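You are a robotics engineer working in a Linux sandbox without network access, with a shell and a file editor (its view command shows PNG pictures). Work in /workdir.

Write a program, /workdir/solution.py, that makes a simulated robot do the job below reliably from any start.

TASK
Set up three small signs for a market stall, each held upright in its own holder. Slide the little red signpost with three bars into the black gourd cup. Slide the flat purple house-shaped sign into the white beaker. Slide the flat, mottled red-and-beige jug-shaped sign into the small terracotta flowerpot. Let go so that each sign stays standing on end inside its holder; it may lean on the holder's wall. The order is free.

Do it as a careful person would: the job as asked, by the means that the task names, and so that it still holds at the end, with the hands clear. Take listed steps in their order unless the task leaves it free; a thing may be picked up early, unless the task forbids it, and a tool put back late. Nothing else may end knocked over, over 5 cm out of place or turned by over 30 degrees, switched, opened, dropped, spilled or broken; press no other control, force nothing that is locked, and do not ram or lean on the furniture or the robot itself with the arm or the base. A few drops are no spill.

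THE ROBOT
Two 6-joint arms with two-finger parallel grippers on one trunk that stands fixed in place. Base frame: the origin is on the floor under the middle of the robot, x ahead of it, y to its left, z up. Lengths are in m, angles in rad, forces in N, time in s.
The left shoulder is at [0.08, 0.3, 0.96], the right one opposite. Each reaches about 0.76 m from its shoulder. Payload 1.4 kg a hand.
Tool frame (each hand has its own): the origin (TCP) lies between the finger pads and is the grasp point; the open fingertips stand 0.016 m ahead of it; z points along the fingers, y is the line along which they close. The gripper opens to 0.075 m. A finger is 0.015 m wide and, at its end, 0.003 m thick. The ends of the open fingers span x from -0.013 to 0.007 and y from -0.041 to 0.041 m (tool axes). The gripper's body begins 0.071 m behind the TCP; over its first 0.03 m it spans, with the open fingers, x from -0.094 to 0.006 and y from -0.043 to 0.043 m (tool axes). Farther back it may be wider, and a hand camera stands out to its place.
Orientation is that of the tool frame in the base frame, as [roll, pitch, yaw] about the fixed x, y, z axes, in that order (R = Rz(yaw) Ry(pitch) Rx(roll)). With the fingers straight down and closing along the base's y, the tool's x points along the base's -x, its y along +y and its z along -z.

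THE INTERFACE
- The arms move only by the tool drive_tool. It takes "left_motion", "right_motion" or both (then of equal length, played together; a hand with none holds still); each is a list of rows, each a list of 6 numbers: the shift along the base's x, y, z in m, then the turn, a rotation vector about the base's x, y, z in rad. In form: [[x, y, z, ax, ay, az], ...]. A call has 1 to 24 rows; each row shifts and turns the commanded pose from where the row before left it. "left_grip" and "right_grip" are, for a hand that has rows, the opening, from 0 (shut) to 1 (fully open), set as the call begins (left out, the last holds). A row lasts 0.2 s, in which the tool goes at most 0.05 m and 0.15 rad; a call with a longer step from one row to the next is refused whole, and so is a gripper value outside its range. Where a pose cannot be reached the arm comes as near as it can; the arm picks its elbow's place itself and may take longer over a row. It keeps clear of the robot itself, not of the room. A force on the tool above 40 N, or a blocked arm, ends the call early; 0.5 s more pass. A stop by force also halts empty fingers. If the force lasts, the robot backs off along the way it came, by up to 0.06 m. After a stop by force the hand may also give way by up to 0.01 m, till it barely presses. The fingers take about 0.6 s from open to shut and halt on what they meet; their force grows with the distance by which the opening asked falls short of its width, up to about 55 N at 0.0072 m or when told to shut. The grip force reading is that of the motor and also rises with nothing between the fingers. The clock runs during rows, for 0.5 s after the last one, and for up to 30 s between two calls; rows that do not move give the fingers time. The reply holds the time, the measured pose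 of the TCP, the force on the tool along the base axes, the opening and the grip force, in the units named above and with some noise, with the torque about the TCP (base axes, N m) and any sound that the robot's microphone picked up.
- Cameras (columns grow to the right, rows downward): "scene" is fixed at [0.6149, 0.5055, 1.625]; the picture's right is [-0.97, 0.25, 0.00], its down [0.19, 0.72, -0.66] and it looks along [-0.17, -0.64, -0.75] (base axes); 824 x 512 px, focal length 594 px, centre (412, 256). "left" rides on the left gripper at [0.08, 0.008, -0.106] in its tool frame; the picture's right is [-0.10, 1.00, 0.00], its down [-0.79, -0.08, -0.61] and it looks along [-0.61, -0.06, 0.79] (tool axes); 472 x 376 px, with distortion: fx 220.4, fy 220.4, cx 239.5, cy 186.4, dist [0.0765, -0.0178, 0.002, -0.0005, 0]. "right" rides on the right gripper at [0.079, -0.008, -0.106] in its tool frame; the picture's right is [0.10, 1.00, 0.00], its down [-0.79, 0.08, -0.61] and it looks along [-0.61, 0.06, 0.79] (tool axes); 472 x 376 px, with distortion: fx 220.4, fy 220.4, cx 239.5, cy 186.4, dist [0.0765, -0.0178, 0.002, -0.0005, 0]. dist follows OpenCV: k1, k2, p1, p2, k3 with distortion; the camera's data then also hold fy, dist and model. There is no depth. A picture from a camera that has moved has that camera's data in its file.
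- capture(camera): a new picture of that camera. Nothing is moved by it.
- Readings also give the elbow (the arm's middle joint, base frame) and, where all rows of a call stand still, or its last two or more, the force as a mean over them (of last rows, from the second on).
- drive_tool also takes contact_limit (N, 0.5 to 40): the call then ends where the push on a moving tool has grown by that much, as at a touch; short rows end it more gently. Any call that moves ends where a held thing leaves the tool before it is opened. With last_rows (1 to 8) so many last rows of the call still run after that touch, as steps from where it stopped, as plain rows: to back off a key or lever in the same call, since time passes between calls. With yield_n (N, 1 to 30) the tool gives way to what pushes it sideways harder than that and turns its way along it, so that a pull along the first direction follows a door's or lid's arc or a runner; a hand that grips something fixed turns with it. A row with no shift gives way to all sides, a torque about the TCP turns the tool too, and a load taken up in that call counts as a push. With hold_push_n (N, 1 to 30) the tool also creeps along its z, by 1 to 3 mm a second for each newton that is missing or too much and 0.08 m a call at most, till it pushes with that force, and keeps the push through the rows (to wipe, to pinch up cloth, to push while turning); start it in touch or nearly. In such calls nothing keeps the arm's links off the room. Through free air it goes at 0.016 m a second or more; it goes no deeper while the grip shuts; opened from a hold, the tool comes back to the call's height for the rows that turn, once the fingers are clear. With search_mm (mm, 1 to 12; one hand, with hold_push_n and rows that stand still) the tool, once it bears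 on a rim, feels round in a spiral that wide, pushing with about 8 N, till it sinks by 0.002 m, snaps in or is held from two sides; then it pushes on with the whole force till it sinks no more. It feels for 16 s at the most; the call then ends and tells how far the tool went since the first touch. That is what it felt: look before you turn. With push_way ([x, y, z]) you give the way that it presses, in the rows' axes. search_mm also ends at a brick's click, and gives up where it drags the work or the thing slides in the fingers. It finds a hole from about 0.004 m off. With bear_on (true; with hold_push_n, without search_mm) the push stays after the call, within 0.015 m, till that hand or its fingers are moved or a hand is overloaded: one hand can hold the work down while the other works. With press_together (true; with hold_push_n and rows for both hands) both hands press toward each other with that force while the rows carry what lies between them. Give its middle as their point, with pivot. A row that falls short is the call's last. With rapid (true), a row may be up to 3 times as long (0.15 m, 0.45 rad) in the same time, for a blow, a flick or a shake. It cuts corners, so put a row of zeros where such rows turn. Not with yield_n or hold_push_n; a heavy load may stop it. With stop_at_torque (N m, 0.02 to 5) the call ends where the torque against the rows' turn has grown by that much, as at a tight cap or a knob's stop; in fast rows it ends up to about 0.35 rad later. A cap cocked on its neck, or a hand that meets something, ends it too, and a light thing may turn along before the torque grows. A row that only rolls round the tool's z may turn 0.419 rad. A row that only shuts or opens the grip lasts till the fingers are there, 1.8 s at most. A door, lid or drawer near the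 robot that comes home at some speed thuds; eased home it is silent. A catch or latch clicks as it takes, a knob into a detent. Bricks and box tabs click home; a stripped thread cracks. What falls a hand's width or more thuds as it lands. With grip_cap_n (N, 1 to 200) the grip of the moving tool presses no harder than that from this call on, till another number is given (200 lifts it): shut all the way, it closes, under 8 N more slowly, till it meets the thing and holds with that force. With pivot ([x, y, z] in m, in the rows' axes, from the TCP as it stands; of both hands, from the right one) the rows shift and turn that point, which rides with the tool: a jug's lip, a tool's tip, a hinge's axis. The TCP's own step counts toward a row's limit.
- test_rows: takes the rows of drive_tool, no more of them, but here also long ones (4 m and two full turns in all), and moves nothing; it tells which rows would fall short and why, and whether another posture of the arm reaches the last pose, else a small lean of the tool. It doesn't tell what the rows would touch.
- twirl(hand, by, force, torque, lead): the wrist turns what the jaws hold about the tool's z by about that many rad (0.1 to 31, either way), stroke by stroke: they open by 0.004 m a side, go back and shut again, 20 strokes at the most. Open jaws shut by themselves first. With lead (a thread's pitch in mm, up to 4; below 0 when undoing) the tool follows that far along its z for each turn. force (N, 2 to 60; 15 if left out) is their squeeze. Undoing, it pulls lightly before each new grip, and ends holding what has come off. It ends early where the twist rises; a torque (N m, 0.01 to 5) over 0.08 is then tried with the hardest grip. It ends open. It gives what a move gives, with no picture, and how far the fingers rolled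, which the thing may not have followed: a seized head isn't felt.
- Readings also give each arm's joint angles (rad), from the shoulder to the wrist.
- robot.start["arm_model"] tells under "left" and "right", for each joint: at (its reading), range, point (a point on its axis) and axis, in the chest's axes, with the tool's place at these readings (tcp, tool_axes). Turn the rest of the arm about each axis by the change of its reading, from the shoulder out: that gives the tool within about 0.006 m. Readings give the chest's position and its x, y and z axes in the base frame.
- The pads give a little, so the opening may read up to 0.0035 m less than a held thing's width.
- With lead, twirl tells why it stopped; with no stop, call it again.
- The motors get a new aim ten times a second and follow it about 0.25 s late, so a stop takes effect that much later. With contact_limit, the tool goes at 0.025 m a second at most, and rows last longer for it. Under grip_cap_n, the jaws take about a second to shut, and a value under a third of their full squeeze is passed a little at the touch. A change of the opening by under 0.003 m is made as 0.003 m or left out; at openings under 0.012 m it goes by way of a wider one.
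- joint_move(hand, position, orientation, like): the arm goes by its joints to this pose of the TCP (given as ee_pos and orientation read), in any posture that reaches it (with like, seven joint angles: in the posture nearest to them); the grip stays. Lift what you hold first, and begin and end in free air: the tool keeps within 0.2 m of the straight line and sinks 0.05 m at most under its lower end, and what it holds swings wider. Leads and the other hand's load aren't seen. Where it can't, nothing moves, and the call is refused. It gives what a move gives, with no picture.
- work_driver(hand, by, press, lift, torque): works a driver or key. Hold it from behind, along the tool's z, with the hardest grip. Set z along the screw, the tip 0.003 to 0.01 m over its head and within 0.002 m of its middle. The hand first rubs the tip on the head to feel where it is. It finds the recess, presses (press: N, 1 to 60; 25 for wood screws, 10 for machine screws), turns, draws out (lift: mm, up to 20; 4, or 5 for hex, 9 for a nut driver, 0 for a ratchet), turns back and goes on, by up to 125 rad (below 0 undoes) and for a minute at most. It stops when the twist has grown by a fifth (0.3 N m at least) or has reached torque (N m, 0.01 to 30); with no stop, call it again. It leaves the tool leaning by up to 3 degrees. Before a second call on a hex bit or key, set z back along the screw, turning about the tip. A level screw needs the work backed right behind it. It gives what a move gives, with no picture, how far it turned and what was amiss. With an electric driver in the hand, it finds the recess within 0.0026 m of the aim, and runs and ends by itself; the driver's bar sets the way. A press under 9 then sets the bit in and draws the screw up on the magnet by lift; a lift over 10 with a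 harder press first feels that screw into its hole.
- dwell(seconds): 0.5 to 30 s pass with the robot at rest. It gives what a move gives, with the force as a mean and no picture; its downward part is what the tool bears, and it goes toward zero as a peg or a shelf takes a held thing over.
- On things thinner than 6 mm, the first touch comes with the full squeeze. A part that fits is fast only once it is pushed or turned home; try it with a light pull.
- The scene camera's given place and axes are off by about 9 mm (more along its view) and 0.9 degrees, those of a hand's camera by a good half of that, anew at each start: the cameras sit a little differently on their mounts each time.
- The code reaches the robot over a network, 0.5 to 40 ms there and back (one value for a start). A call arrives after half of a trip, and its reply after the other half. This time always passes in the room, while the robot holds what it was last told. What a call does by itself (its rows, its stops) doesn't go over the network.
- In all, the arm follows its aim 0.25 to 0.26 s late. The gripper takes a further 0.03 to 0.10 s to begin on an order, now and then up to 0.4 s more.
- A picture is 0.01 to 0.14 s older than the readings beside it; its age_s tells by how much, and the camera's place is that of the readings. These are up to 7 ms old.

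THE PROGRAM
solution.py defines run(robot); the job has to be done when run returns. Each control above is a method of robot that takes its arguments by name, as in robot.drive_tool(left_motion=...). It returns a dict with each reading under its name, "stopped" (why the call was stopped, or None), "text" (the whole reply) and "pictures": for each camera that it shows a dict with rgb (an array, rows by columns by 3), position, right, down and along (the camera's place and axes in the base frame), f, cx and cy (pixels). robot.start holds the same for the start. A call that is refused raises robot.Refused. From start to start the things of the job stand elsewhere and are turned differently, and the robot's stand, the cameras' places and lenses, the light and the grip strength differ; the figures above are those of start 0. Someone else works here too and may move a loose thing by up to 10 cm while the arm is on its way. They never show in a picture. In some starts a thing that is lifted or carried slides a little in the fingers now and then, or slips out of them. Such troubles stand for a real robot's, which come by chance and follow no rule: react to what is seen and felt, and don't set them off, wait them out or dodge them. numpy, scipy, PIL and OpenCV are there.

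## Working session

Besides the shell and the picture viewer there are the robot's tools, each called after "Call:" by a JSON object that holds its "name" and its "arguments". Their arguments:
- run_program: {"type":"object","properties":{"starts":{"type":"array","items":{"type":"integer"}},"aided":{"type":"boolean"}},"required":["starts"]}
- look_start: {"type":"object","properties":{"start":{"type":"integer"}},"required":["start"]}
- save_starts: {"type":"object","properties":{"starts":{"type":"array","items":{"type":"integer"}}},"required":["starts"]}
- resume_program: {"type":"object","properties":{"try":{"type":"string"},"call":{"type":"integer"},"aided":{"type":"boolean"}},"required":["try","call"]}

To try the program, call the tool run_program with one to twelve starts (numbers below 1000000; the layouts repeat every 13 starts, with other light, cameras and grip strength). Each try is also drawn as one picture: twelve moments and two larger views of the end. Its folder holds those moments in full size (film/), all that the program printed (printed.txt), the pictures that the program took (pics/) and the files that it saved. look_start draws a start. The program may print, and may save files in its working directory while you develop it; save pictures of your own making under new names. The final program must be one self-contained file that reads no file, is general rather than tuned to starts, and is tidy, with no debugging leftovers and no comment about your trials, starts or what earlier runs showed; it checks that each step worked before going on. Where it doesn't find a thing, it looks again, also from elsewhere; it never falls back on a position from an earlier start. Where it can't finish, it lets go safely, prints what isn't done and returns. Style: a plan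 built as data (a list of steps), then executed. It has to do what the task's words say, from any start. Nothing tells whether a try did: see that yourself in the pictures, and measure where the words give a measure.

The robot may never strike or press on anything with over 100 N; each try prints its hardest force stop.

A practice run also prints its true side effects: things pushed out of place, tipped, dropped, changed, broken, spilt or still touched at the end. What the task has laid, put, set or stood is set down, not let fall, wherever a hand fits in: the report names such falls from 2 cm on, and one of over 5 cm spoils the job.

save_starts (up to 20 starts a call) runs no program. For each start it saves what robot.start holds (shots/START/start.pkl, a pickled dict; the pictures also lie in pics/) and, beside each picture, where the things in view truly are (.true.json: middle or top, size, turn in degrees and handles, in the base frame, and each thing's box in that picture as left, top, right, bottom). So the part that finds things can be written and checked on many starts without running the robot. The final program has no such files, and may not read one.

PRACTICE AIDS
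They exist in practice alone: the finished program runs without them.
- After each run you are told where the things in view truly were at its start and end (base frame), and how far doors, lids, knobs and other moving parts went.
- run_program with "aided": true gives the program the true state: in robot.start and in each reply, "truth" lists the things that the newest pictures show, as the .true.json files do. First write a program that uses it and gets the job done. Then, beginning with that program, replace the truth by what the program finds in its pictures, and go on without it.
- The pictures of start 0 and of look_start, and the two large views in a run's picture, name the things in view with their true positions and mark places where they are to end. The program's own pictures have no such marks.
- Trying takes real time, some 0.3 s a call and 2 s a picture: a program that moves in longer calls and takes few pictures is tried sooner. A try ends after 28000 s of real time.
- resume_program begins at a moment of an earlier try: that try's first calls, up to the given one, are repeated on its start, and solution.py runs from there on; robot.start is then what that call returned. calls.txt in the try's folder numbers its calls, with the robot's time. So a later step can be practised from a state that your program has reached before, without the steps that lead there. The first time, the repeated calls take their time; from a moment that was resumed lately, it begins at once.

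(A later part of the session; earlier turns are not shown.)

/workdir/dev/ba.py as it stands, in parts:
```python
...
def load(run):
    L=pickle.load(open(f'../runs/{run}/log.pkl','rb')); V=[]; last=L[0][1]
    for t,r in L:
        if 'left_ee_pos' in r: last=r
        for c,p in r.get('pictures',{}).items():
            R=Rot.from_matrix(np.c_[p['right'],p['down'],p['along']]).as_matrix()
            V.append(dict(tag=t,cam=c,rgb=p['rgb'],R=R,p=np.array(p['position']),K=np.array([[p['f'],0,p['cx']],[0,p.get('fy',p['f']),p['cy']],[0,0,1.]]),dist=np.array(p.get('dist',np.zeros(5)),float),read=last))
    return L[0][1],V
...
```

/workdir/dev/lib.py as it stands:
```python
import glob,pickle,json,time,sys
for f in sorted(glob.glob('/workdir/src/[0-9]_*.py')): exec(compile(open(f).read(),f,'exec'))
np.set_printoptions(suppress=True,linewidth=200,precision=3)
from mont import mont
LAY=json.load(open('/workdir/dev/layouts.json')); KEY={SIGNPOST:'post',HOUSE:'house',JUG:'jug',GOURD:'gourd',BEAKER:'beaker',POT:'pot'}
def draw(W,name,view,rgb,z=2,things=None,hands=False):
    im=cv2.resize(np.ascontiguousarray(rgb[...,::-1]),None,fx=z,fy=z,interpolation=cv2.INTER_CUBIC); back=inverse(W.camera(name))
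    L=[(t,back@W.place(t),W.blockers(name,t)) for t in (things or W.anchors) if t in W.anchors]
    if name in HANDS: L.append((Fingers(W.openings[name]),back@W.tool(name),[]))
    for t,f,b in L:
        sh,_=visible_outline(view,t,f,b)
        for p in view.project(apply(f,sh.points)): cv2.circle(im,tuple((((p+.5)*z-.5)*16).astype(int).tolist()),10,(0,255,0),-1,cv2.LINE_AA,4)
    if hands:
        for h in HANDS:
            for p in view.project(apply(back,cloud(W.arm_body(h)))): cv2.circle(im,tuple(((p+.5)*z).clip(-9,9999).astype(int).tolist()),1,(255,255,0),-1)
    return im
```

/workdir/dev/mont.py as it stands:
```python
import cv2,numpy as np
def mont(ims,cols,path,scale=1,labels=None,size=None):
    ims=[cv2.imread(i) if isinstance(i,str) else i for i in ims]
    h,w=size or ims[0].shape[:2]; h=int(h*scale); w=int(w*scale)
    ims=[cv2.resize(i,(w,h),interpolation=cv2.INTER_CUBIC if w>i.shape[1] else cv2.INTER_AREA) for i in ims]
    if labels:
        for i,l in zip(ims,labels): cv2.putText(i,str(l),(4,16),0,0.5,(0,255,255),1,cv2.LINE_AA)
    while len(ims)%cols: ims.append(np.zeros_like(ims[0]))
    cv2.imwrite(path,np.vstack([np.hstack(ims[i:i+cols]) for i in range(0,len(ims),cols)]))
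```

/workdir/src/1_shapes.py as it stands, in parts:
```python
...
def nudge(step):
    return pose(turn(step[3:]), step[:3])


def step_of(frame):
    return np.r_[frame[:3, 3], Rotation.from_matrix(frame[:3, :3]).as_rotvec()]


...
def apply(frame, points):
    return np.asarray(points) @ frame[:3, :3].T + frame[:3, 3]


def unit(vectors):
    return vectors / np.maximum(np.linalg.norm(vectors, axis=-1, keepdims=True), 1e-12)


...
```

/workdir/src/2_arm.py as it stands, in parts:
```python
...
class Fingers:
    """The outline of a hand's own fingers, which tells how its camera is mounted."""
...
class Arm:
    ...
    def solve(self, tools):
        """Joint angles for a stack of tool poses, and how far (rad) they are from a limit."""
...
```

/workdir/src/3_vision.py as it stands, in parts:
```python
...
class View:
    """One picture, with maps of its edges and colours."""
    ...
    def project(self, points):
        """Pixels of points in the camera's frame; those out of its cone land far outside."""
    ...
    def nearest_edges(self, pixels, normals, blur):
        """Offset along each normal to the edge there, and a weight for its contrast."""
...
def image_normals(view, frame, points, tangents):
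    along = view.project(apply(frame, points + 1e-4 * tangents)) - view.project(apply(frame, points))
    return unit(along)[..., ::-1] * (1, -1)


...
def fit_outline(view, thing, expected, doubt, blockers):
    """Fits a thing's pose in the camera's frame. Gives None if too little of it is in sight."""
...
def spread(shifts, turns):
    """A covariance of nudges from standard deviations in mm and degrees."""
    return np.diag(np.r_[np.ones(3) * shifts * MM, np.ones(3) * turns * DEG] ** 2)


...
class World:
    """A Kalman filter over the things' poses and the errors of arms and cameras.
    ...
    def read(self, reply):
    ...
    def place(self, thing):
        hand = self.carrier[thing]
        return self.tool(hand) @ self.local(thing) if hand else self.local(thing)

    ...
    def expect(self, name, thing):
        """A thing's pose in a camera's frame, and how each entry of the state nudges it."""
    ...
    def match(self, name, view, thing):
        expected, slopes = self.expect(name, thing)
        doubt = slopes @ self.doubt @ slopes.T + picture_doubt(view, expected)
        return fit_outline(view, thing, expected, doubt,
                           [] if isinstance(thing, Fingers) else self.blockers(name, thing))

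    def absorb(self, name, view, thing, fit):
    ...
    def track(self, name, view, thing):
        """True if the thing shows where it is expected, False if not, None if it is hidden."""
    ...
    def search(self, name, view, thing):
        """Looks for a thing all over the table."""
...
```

```bash
cd /workdir; python3 - <<'E'
import pickle,numpy as np
for s in (2,5,6):
    L=pickle.load(open(f'runs/003_start{s}/log.pkl','rb'))
    print(s,len(L),[ (t,list(r.get('pictures',{}))) if r.get('pictures') else t for t,r in L][:200] if s==2 else '')
print(L[2][1].keys()); print(L[1][1].keys())
E
```

```text
2 67 [('start', ['scene', 'right', 'left']), 'up', 'left0', ('left0', ['left']), 'left1', ('left1', ['left']), 'left2', ('left2', ['left']), ('left2', ['scene']), 'left3', ('left3', ['left']), 'left4', ('left4', ['left']), 'left5', ('left5', ['left']), 'left6', ('left6', ['left']), 'left7', ('left7', ['left']), ('left7', ['scene']), 'left8', ('left8', ['left']), 'left9', ('left9', ['left']), 'left10', ('left10', ['left']), 'left11', ('left11', ['left']), 'left12', ('left12', ['left']), ('left12', ['scene']), 'left13', ('left13', ['left']), '', 'up', 'right0', ('right0', ['right']), 'right1', ('right1', ['right']), 'right2', ('right2', ['right']), ('right2', ['scene']), 'right3', ('right3', ['right']), 'right4', ('right4', ['right']), 'right5', ('right5', ['right']), 'right6', ('right6', ['right']), 'right7', ('right7', ['right']), ('right7', ['scene']), 'right8', ('right8', ['right']), 'right9', ('right9', ['right']), 'right10', ('right10', ['right']), 'right11', ('right11', ['right']), 'right12', ('right12', ['right']), ('right12', ['scene']), 'right13', ('right13', ['right']), '']
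5 67 
6 67 
dict_keys(['stopped', 'text', 'clock', 'left_ee_pos', 'left_orientation', 'left_wrist_force', 'left_mean force', 'left_torque', 'left_gripper_width', 'left_finger_force', 'left_joint angles', 'left_elbow', 'right_ee_pos', 'right_orientation', 'right_wrist_force', 'right_mean force', 'right_torque', 'right_gripper_width', 'right_finger_force', 'right_joint angles', 'right_elbow', "left joints allow a turn about the tool's z of", 'chest position', 'chest axes', 'truth', 'pictures'])
dict_keys(['stopped', 'text', 'clock', 'left_ee_pos', 'left_orientation', 'left_wrist_force', 'left_mean force', 'left_torque', 'left_gripper_width', 'left_finger_force', 'left_joint angles', 'left_elbow', 'right_ee_pos', 'right_orientation', 'right_wrist_force', 'right_mean force', 'right_torque', 'right_gripper_width', 'right_finger_force', 'right_joint angles', 'right_elbow', "left joints allow a turn about the tool's z of", 'chest position', 'chest axes', 'truth', 'pictures'])
```

```bash
cd /workdir/dev; cat > t3.py <<'E'
from lib import *
s=int(sys.argv[1]); fing=len(sys.argv)>2
L=pickle.load(open(f'../runs/003_start{s}/log.pkl','rb')); st=L[0][1]
W=World(st); v=View(st['pictures']['scene'])
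for t in THINGS: W.search('scene',v,t)
ims=[]; labs=[]
for tag,r in L[1:]:
    if 'left_ee_pos' in r: W.read(r)
    for name,pic in r.get('pictures',{}).items():
        if name=='scene': continue
        t0=time.time(); v=View(pic); out=f'{tag:8s}'
        ts=[t for t in THINGS if t in W.anchors]
        if fing: ts=[Fingers(W.openings[name])]+ts
        for t in ts:
            exp,_=W.expect(name,t); f=W.match(name,v,t)
            k=KEY.get(t,'fin')[:3]
            if f is None: out+=f' | {k} -'+' '*14; continue
            d=step_of(inverse(exp)@f.frame); ok=f.edges>.45 and f.paint>.25
            out+=f' | {k} {np.linalg.norm(d[:3])*1e3:4.1f} e{f.edges:.2f} p{f.paint:.2f}'+('' if ok else '!')
            if ok: W.absorb(name,v,t,f)
        print(out,f'{time.time()-t0:.1f}s'); ims.append(draw(W,name,v,pic['rgb'])); labs.append(tag)
for t in W.anchors: print(KEY[t],((W.place(t)[:2,3]-LAY[str(s%13)][KEY[t]][:2])*1e3).round(1),round((W.place(t)[2,3]-TABLE)*1e3,1),np.degrees(step_of(W.place(t))[3:]).round(1))
for h in HANDS:
    c=W.state[W.slots[h]]; print(h,(c[:3]*1e3).round(1),np.degrees(c[3:]).round(2)); print(np.degrees(W.state[W.slots[h,'joints']]).reshape(-1,6).round(1))
mont(ims[:12],4,'../v/m.png',0.5,labs); pickle.dump((ims,labs),open('/tmp/ims.pkl','wb'))
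E
python3 t3.py 2
```

```text
left0    | gou 21.4 e0.86 p0.49 | bea 14.1 e0.89 p0.33 | pot 12.1 e0.81 p0.56 | pos  3.3 e0.63 p0.93 | hou 18.5 e0.99 p0.92 | jug  2.4 e0.86 p0.84 0.8s
left1    | gou  8.0 e0.86 p0.48 | bea 18.9 e0.95 p0.43 | pot  5.4 e0.89 p0.57 | pos  3.8 e0.83 p0.92 | hou 19.6 e0.97 p0.92 | jug  4.6 e0.95 p0.81 0.7s
left2    | gou  1.7 e0.90 p0.70 | bea 11.9 e0.81 p0.48 | pot  1.1 e0.87 p0.09! | pos  7.1 e0.85 p0.94 | hou  6.7 e0.93 p0.92 | jug  1.1 e0.92 p0.82 0.7s
left3    | gou  2.5 e0.87 p0.61 | bea  8.1 e0.79 p0.40 | pot  3.4 e0.83 p0.53 | pos -               | hou -               | jug -               0.6s
left4    | gou  5.3 e0.88 p0.62 | bea 11.2 e0.91 p0.40 | pot  1.0 e1.00 p0.05! | pos  4.4 e0.81 p0.95 | hou  7.7 e0.93 p0.91 | jug  0.9 e0.99 p0.81 0.7s
left5    | gou  0.9 e0.89 p0.54 | bea 10.4 e0.90 p0.33 | pot  5.1 e0.80 p0.52 | pos  8.2 e0.79 p0.95 | hou 10.5 e0.99 p0.92 | jug  0.0 e0.78 p0.86 0.7s
left6    | gou  1.3 e0.90 p0.47 | bea  8.2 e0.78 p0.25 | pot  3.5 e0.80 p0.53 | pos  8.3 e0.76 p0.93 | hou  8.1 e0.99 p0.92 | jug  3.4 e0.86 p0.83 0.7s
left7    | gou  3.0 e0.82 p0.63 | bea  9.3 e0.83 p0.47 | pot  7.0 e0.81 p0.45 | pos  5.8 e0.85 p0.96 | hou -               | jug  1.8 e0.86 p0.88 0.7s
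left8    | gou  9.3 e0.89 p0.68 | bea  9.2 e0.93 p0.44 | pot  0.8 e0.90 p0.21! | pos  1.0 e0.82 p0.96 | hou 16.3 e0.91 p0.92 | jug  2.5 e0.85 p0.88 0.7s
left9    | gou 17.1 e0.76 p0.56 | bea  5.8 e0.84 p0.45 | pot -               | pos  2.6 e0.83 p0.96 | hou 12.0 e0.92 p0.92 | jug  0.8 e0.83 p0.88 0.6s
left10   | gou  5.0 e0.95 p0.71 | bea  5.2 e0.88 p0.41 | pot  0.6 e0.85 p0.25! | pos  0.8 e0.78 p0.96 | hou  9.4 e0.93 p0.91 | jug  0.9 e0.85 p0.88 0.7s
left11   | gou  2.4 e0.84 p0.76 | bea  7.8 e0.85 p0.49 | pot  1.3 e0.84 p0.21! | pos -               | hou 13.0 e0.98 p0.92 | jug -               0.6s
left12   | gou  1.5 e0.82 p0.69 | bea  3.3 e0.86 p0.53 | pot  2.1 e0.92 p0.18! | pos  2.1 e0.85 p0.97 | hou -               | jug  2.4 e0.87 p0.86 0.6s
left13   | gou  5.9 e0.80 p0.78 | bea -               | pot  2.9 e0.92 p0.20! | pos -               | hou -               | jug -               0.4s
right0   | gou 13.8 e0.99 p0.66 | bea 11.9 e0.93 p0.65 | pot  8.9 e0.97 p0.65 | pos 17.3 e0.90 p0.96 | hou  2.9 e1.00 p0.91 | jug  1.3 e0.93 p0.91 0.9s
right1   | gou  4.5 e0.95 p0.72 | bea  2.7 e0.98 p0.82 | pot  7.6 e1.00 p0.66 | pos  2.3 e0.90 p0.95 | hou -               | jug  3.4 e0.95 p0.90 0.7s
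right2   | gou  4.0 e0.97 p0.79 | bea  3.0 e0.99 p0.70 | pot  6.3 e0.84 p0.75 | pos  3.1 e0.87 p0.94 | hou  1.5 e1.00 p0.92 | jug  6.8 e0.94 p0.90 0.7s
right3   | gou  2.0 e0.94 p0.76 | bea  3.7 e1.00 p0.66 | pot  4.9 e0.94 p0.72 | pos  3.1 e0.88 p0.94 | hou -               | jug  1.7 e0.99 p0.89 0.7s
right4   | gou  3.3 e0.92 p0.71 | bea  3.6 e0.94 p0.60 | pot  5.7 e0.88 p0.71 | pos -               | hou -               | jug -               0.5s
right5   | gou  8.7 e0.92 p0.75 | bea  4.5 e1.00 p0.63 | pot  7.1 e0.93 p0.71 | pos  1.0 e0.87 p0.95 | hou  1.5 e1.00 p0.92 | jug  1.7 e0.90 p0.89 0.7s
right6   | gou  2.2 e0.93 p0.81 | bea  1.4 e0.95 p0.70 | pot  5.3 e0.93 p0.72 | pos  0.4 e0.95 p0.91 | hou -               | jug  0.4 e0.93 p0.87 0.6s
right7   | gou  3.7 e0.95 p0.74 | bea  2.9 e1.00 p0.60 | pot  4.9 e0.90 p0.73 | pos -               | hou -               | jug -               0.5s
right8   | gou  3.7 e0.92 p0.77 | bea  2.7 e0.99 p0.59 | pot  7.5 e0.90 p0.95 | pos -               | hou -               | jug -               0.5s
right9   | gou  4.5 e0.87 p0.81 | bea -               | pot  6.5 e0.91 p0.70 | pos  1.7 e0.92 p0.95 | hou  2.2 e1.00 p0.93 | jug  0.7 e0.99 p0.88 0.6s
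right10  | gou -               | bea  2.2 e1.00 p0.65 | pot -               | pos -               | hou  2.6 e1.00 p0.92 | jug -               0.4s
right11  | gou  1.6 e0.86 p0.82 | bea -               | pot  4.2 e0.94 p0.71 | pos  2.7 e0.87 p0.92 | hou  1.0 e1.00 p0.93 | jug  0.2 e0.82 p0.85 0.6s
right12  | gou  1.9 e0.71 p0.85 | bea  3.9 e1.00 p0.91 | pot -               | pos  4.8 e0.94 p0.96 | hou  2.1 e1.00 p0.93 | jug  2.2 e1.00 p0.87 0.5s
right13  | gou -               | bea  2.3 e1.00 p0.89 | pot -               | pos  4.3 e0.95 p0.95 | hou  2.5 e1.00 p0.92 | jug -               0.4s
gourd [-2.3 -6.1] -0.3 [-0.   0.2 -0. ]
beaker [-5.2 -5.6] 0.1 [-0.1  0.  -0. ]
pot [-1.  -6.3] 0.1 [ 0.   0.1 -0. ]
post [-2.8 -5.2] 3.3 [-0.  -0.  -0.2]
house [-5.1 -4. ] 3.5 [-0.2 -0.2 -0.1]
jug [-1.2 -3.8] 3.8 [ 0.  -0.  -0.9]
left [-0.5  2.4  0.8] [-0.4   0.15  0.12]
[[ 1.  -0.4  0.9 -1.9  0.3  0.6]
 [ 0.  -0.2  0.1 -0.  -0.3  0. ]
 [-0.7 -0.1 -0.4 -0.2 -0.3 -0.1]
 [-0.1  0.   0.4  0.  -0.   0.2]
 [-0.  -0.   0.  -0.   0.1  0. ]]
right [ 3.2 -1.   4.2] [ 0.09  0.16 -0.12]
[[-0.5  0.4 -0.2  1.3  0.2 -0.7]
 [ 0.   0.1  0.1  0.6 -0.4  0. ]
 [-0.5  0.1  0.   0.1 -0.1 -0.1]
 [-0.  -0.  -0.  -0.1  0.  -0.1]
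 [ 0.   0.   0.   0.  -0.  -0. ]]
```

View /workdir/v/m.png

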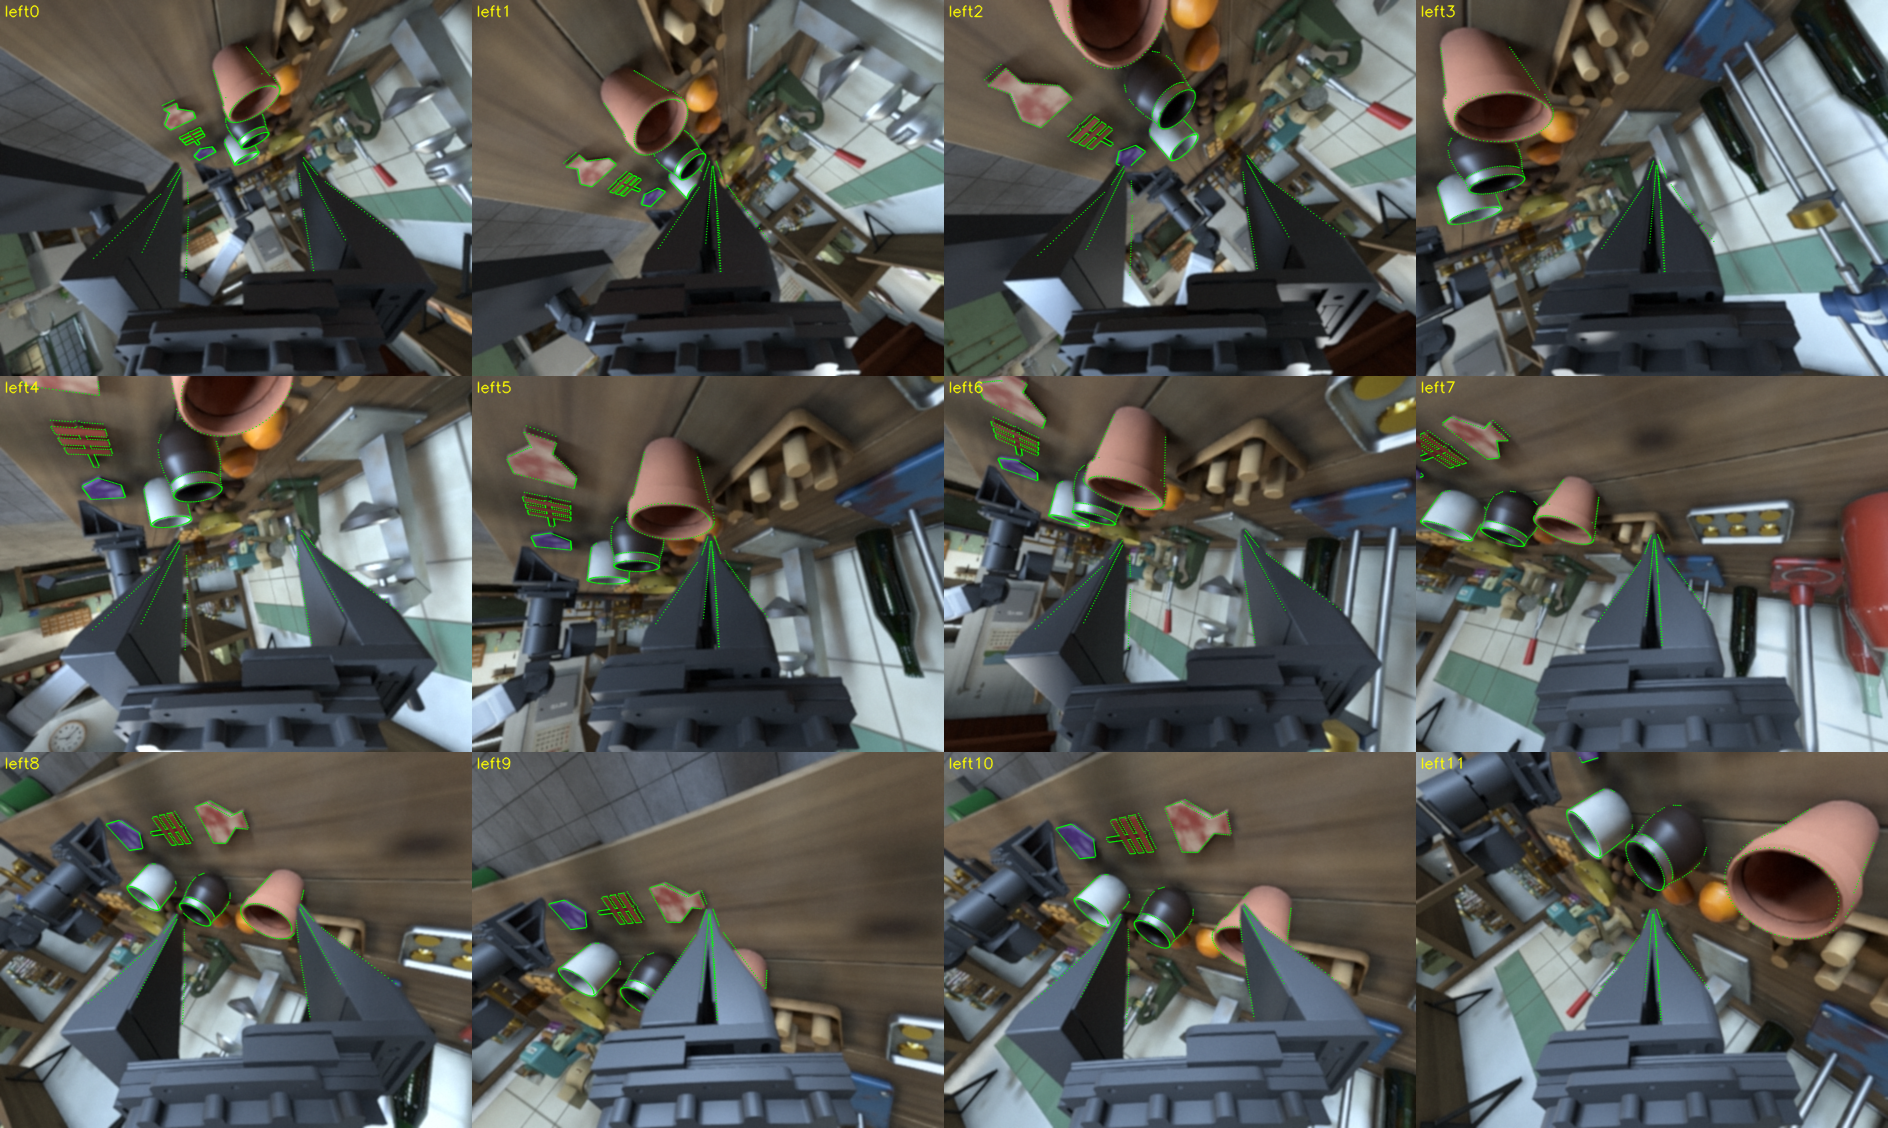

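```bash
cd /workdir/dev; cat > t4.py <<'E'
from lib import *
ims=[]
for s,tags in ((5,('right8','right9')),(6,('left8','left9'))):
    L=pickle.load(open(f'../runs/003_start{s}/log.pkl','rb')); W=World(L[0][1])
    for tag,r in L[1:]:
        if 'left_ee_pos' in r: W.read(r)
        for name,pic in r.get('pictures',{}).items():
            if name!='scene' and tag in tags:
                v=View(pic); F=Fingers(W.openings[name]); print(tag,W.openings[name]); W.track(name,v,F)
                g=(255*(pic['rgb']/255.)**0.6).astype(np.uint8)
                ims.append(draw(W,name,v,g,z=4)[140*4:300*4,(50 if F.opening>.03 else 140)*4:(450 if F.opening>.03 else 340)*4])
cv2.imwrite('../v/m.png',np.vstack([ims[0],ims[2],np.hstack([ims[1],ims[3]])]))
E
python3 t4.py
```

```text
right8 0.0745
right9 0.0
left8 0.0749
left9 0.0
```

View /workdir/v/m.png

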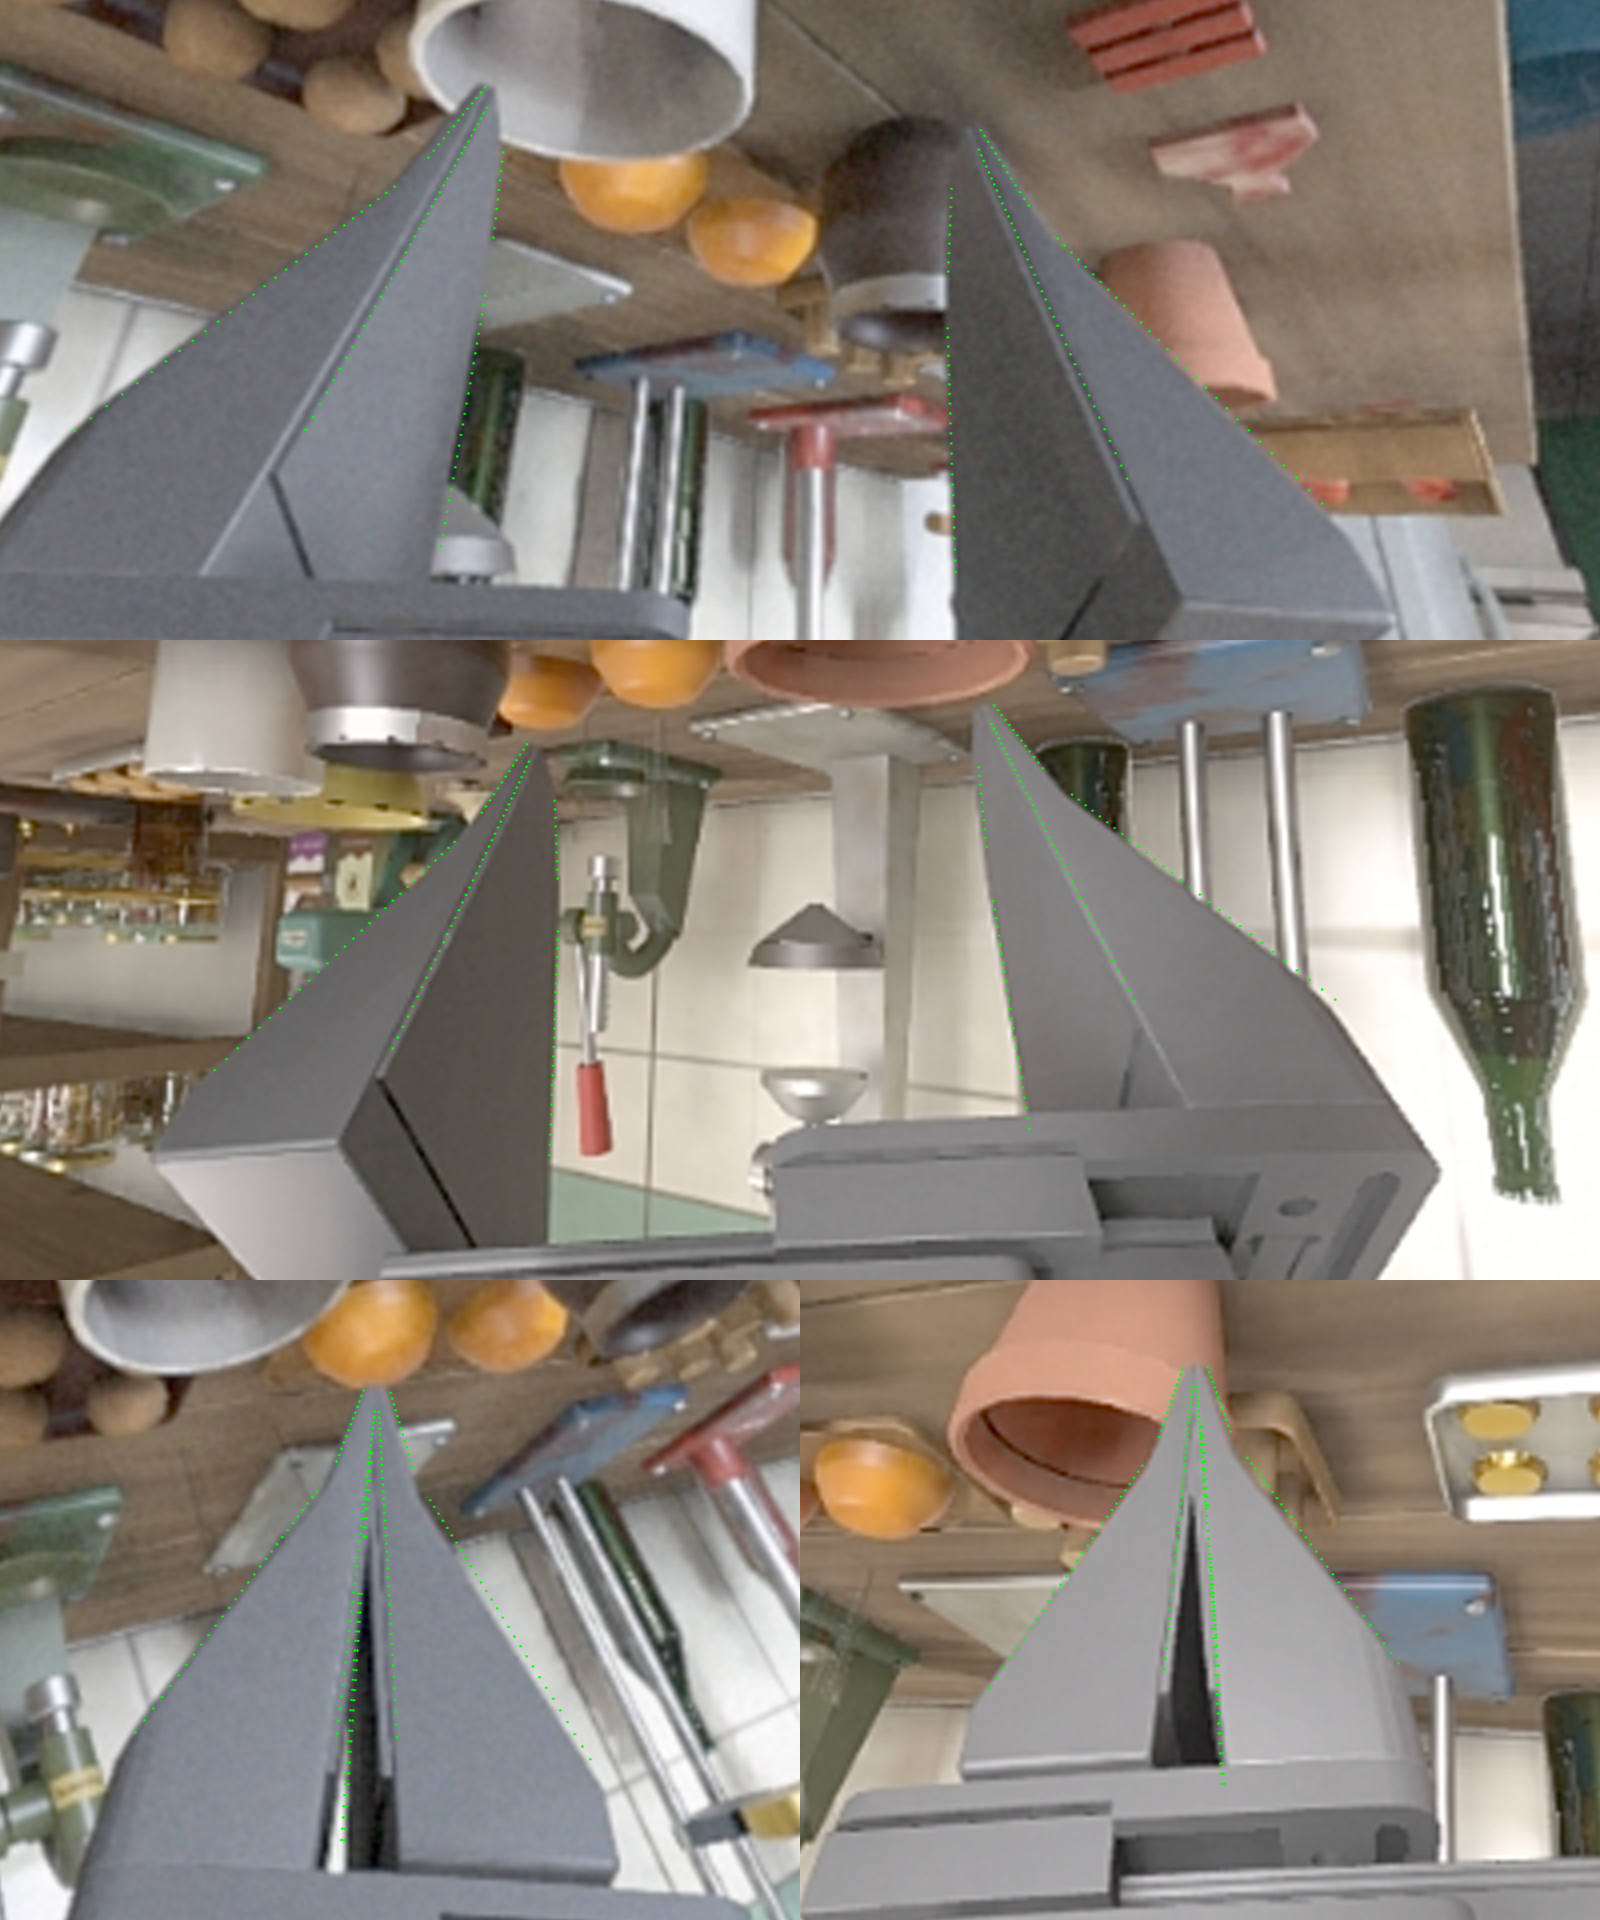

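```bash
cd /workdir/dev; cat > fing1.py <<'E'
from lib import *
from scipy.optimize import least_squares
cams=[]  # (mount, [(view,opening)])
for s in range(20):
    st=pickle.load(open(f'../shots/{s}/start.pkl','rb')); W=World(st)
    for h in HANDS: cams.append([W.mounts[h],[(View(st['pictures'][h]),.075)],h,s])
for s in (2,5,6):
    L=pickle.load(open(f'../runs/003_start{s}/log.pkl','rb')); W=World(L[0][1])
    for tag,r in L[1:]:
        if 'left_ee_pos' in r: W.read(r)
        for name,pic in r.get('pictures',{}).items():
            if name!='scene':
                c=[c for c in cams if c[2]==name and c[3]==s][0]; c[1].append((View(pic),.075 if W.openings[name]>.03 else 0))
L0=np.array([[(5.5, 2.0, 14.5), (5.0, 5.4, -4.5)], [(5.0, 7.5, -11), (7.0, 21.0, -49)],
                      [(-6, 0.2, 14), (-17, 0.2, 3)], [(-22, 0.2, -3), (-42, 0.2, -35)],
                      [(6, 0.3, 8), (7, 3.0, -52)]])*MM
SYM=int(sys.argv[1])
Ls=np.array([L0,L0]); steps=np.zeros((len(cams),6))
def pts(Ls,op):
    P=[];T=[];B=[]
    for k,side in enumerate((-1,1)):
        for i,l in enumerate(Ls[k]):
            if op==0 and i>=2: continue
            a,b=l*(1,side,1)+Y*side*op/2; n=int(np.linalg.norm(L0[i,1]-L0[i,0])/0.0015); f=(np.arange(n)+.5)/n
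            P.append(a+(b-a)*f[:,None]); T.append(np.tile(unit(b-a),(n,1))); B+=[(k,i,x,side) for x in f]
    return np.vstack(P),np.vstack(T),np.array(B)
for c,cam in enumerate(cams):
    v=cam[1][0][0]; e=inverse(cam[0]); f=fit_outline(v,Fingers(.075),e,spread(3,.4)*4,[]); steps[c]=step_of(inverse(cam[0])@inverse(f.frame))
NP=2*5*2*3
for it,blur in enumerate((2.5,2,2,1.5,1.5,1,1,1)):
    N=NP+6*len(cams); A=np.zeros((N,N)); g=np.zeros(N); res=[]
    for c,cam in enumerate(cams):
        for v,op in cam[1]:
            P,T,B=pts(Ls,op); fr=inverse(cam[0]@nudge(steps[c])); px=v.project(apply(fr,P)); n=image_normals(v,fr,P,T)
            off,con=v.nearest_edges(px,n,blur); w=con/(1+(off/(.6*blur))**2)*.2/.3**2/np.sqrt(len(cam[1]))
            J=np.zeros((len(P),N))
            for j in range(6):
                s2=steps[c].copy(); s2[j]+=1e-5; J[:,NP+6*c+j]=((v.project(apply(inverse(cam[0]@nudge(s2)),P))-px)*n).sum(1)/1e-5
            for a in range(3):
                d=((v.project(apply(fr,P+np.eye(3)[a]*1e-5))-px)*n).sum(1)/1e-5*(B[:,3] if a==1 else 1)
                k=(B[:,0]*(1-SYM)).astype(int); i=B[:,1].astype(int); r=np.arange(len(P))
                J[r,k*30+i*6+a]+=d*(1-B[:,2]); J[r,k*30+i*6+3+a]+=d*B[:,2]
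            A+=J.T@(w[:,None]*J); g+=J.T@(w*off); res+=[(k_,i_,op,o,cn) for (k_,i_,_,_),o,cn in zip(B,off,con)]
    sig=np.r_[np.tile([1.,1.,.3],20)*MM,np.tile([3*MM]*3+[.45*DEG]*3,len(cams))]
    x=np.r_[(Ls-L0).ravel(),steps.ravel()]; d=np.linalg.solve(A+np.diag(sig**-2),g-x/sig**2)
    Ls=Ls+d[:NP].reshape(Ls.shape); steps+=d[NP:].reshape(-1,6)
    if SYM: Ls[1]=Ls[0]
res=np.array(res)
for k in (0,1):
    for i in range(5):
        m=(res[:,0]==k)&(res[:,1]==i)&(res[:,4]>.5); print(k,i,(Ls[k,i]*1e3).round(1).tolist(),'med|r|',np.median(np.abs(res[m,3])).round(2),'seen',(m.sum()/((res[:,0]==k)&(res[:,1]==i)).sum()).round(2))
for h in HANDS:
    m=np.array([c[2]==h for c in cams]); S=steps[m]*([1e3]*3+[57.3]*3); print(h,'mean',S.mean(0).round(2),'sd',S.std(0).round(2))
E
python3 fing1.py 0; python3 fing1.py 1
```

```text
0 0 [[6.0, 1.3, 14.5], [6.3, 4.7, -4.5]] med|r| 0.27 seen 0.99
0 1 [[6.4, 5.1, -11.1], [7.1, 20.3, -49.0]] med|r| 0.18 seen 0.99
0 2 [[-4.9, -0.6, 13.9], [-15.6, -0.5, 2.9]] med|r| 0.14 seen 0.99
0 3 [[-20.6, -0.3, -3.1], [-45.1, 0.7, -34.8]] med|r| 0.12 seen 0.97
0 4 [[6.0, -1.4, 8.0], [6.3, 2.2, -52.0]] med|r| 0.14 seen 0.89
1 0 [[6.4, 1.1, 14.5], [6.4, 4.8, -4.5]] med|r| 0.27 seen 0.97
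1 1 [[6.6, 5.0, -11.1], [6.8, 20.6, -49.0]] med|r| 0.2 seen 0.99
1 2 [[-5.5, -0.4, 14.0], [-15.8, -0.3, 2.9]] med|r| 0.13 seen 0.98
1 3 [[-21.1, -0.2, -3.1], [-45.3, 0.8, -34.8]] med|r| 0.12 seen 0.96
1 4 [[5.7, -1.1, 8.0], [6.6, 2.0, -52.0]] med|r| 0.14 seen 0.8
left mean [-0.44  0.99  2.32 -0.01 -0.03 -0.  ] sd [3.46 3.16 6.25 0.21 0.34 0.25]
right mean [ 0.33 -0.    0.8  -0.12  0.03 -0.01] sd [2.62 3.07 4.9  0.35 0.39 0.32]
0 0 [[6.3, 1.2, 14.5], [6.5, 4.7, -4.5]] med|r| 0.29 seen 0.99
0 1 [[6.7, 5.0, -11.1], [7.0, 20.5, -49.0]] med|r| 0.19 seen 0.99
0 2 [[-4.5, -0.6, 13.9], [-14.9, -0.5, 2.8]] med|r| 0.14 seen 0.99
0 3 [[-20.1, -0.4, -3.1], [-45.6, 0.9, -34.7]] med|r| 0.12 seen 0.97
0 4 [[6.1, -1.4, 8.0], [6.5, 2.1, -52.0]] med|r| 0.15 seen 0.89
1 0 [[6.3, 1.2, 14.5], [6.5, 4.7, -4.5]] med|r| 0.28 seen 0.98
1 1 [[6.7, 5.0, -11.1], [7.0, 20.5, -49.0]] med|r| 0.2 seen 0.99
1 2 [[-4.5, -0.6, 13.9], [-14.9, -0.5, 2.8]] med|r| 0.13 seen 0.97
1 3 [[-20.1, -0.4, -3.1], [-45.6, 0.9, -34.7]] med|r| 0.12 seen 0.96
1 4 [[6.1, -1.4, 8.0], [6.5, 2.1, -52.0]] med|r| 0.14 seen 0.8
left mean [-0.44  1.01  2.2   0.   -0.06 -0.05] sd [3.47 3.16 6.25 0.21 0.34 0.25]
right mean [ 0.39  0.01  0.65 -0.1  -0.   -0.02] sd [2.58 3.09 4.9  0.36 0.37 0.32]
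```

```bash
cd /workdir/dev; sed -i 's/\[3\*MM\]\*3+\[.45\*DEG\]\*3/[3*MM,3*MM,5.5*MM]+[.5*DEG]*3/; s/spread(3,.4)\*4/spread((3,3,5.5),.5)*2/' fing1.py; sed -i 's/^L0=np.array(\[\[(5.5, 2.0, 14.5), (5.0, 5.4, -4.5)\], \[(5.0, 7.5, -11), (7.0, 21.0, -49)\],/L0=np.array([[(6.2, 1.2, 14.5), (6.4, 4.4, -3.5)], [(6.5, 5.0, -11), (7.0, 20.5, -49)],/' fing1.py;  python3 fing1.py 1 | tail -7
```

```text
1 0 [[6.4, 1.3, 14.5], [6.6, 4.5, -3.5]] med|r| 0.28 seen 0.99
1 1 [[6.8, 5.1, -11.0], [7.1, 20.7, -49.0]] med|r| 0.21 seen 0.99
1 2 [[-4.6, -0.7, 13.9], [-15.0, -0.6, 2.8]] med|r| 0.13 seen 0.98
1 3 [[-20.2, -0.4, -3.1], [-45.9, 0.9, -34.7]] med|r| 0.11 seen 0.95
1 4 [[6.2, -1.4, 8.0], [6.6, 2.1, -52.0]] med|r| 0.13 seen 0.8
left mean [-0.43  0.66  2.56  0.02 -0.07 -0.05] sd [3.48 3.17 6.26 0.21 0.35 0.25]
right mean [ 0.37 -0.35  1.01 -0.1   0.01 -0.02] sd [2.59 3.1  4.92 0.38 0.38 0.32]
```

```bash
cd /workdir/dev; python3 - <<'E'
import json,glob,collections,numpy as np
LAY=json.load(open('layouts.json')); D=collections.defaultdict(list)
for s in range(20):
    row=LAY[str(s%13)]['post']
    for f in glob.glob(f'../shots/{s}/pics/*.true.json'):
        for t in json.load(open(f))['things']:
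            if 'centre' in t and 'foot_top_z' in t and t['foot_top_z'][0]>0.8:
                D[t['name']].append([t['centre'][0]-row[0],t['centre'][1],t['foot_top_z'][1]-.86,max(t['size'][:2])/2,t['centre'][1]-row[1]])
for k,v in D.items():
    v=np.array(v); print(f'{k:28s} dx {v[:,0].min():.2f}..{v[:,0].max():.2f} y {v[:,1].min():.2f}..{v[:,1].max():.2f} dy {v[:,4].min():.2f}..{v[:,4].max():.2f} h {v[:,2].max():.3f} r {v[:,3].max():.3f}')
import pickle
st=pickle.load(open('../shots/0/start.pkl','rb')); print(st['arm_model']['left']['range'])
E
```

```text
signpost magnet              dx 0.00..0.00 y -0.15..0.05 dy 0.00..0.00 h 0.007 r 0.045
house magnet                 dx 0.00..0.00 y -0.28..-0.08 dy -0.13..-0.13 h 0.007 r 0.043
jug magnet                   dx 0.00..0.00 y -0.02..0.18 dy 0.13..0.13 h 0.007 r 0.037
wine-stained beaker          dx 0.03..0.12 y -0.34..-0.10 dy -0.28..-0.10 h 0.080 r 0.041
seedling pot                 dx 0.03..0.12 y 0.03..0.29 dy 0.12..0.30 h 0.081 r 0.045
walnut                       dx 0.21..0.26 y -0.39..-0.14 dy -0.24..-0.14 h 0.034 r 0.018
mate gourd                   dx 0.09..0.12 y -0.15..0.14 dy -0.08..0.14 h 0.089 r 0.043
wine cork                    dx 0.21..0.26 y 0.09..0.34 dy 0.19..0.29 h 0.046 r 0.011
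walnut dish                  dx 0.24..0.24 y -0.34..-0.19 dy -0.19..-0.19 h 0.018 r 0.080
cork tray                    dx 0.24..0.24 y 0.14..0.29 dy 0.24..0.24 h 0.020 r 0.075
crown cap                    dx 0.21..0.26 y 0.29..0.44 dy 0.39..0.44 h 0.010 r 0.016
cap tin                      dx 0.24..0.24 y 0.34..0.44 dy 0.44..0.44 h 0.016 r 0.075
hard rusk                    dx 0.21..0.26 y -0.54..-0.48 dy -0.54..-0.48 h 0.028 r 0.022
orange half                  dx 0.23..0.23 y -0.17..-0.17 dy -0.02..-0.02 h 0.037 r 0.036
[[-2.58309, 3.01942], [-1.53589, 2.05949], [0.0, 0.0], [0.03491, 3.05433], [-1.53589, 1.53589], [0.03491, 3.10669], [-2.05949, 2.05949]]
```

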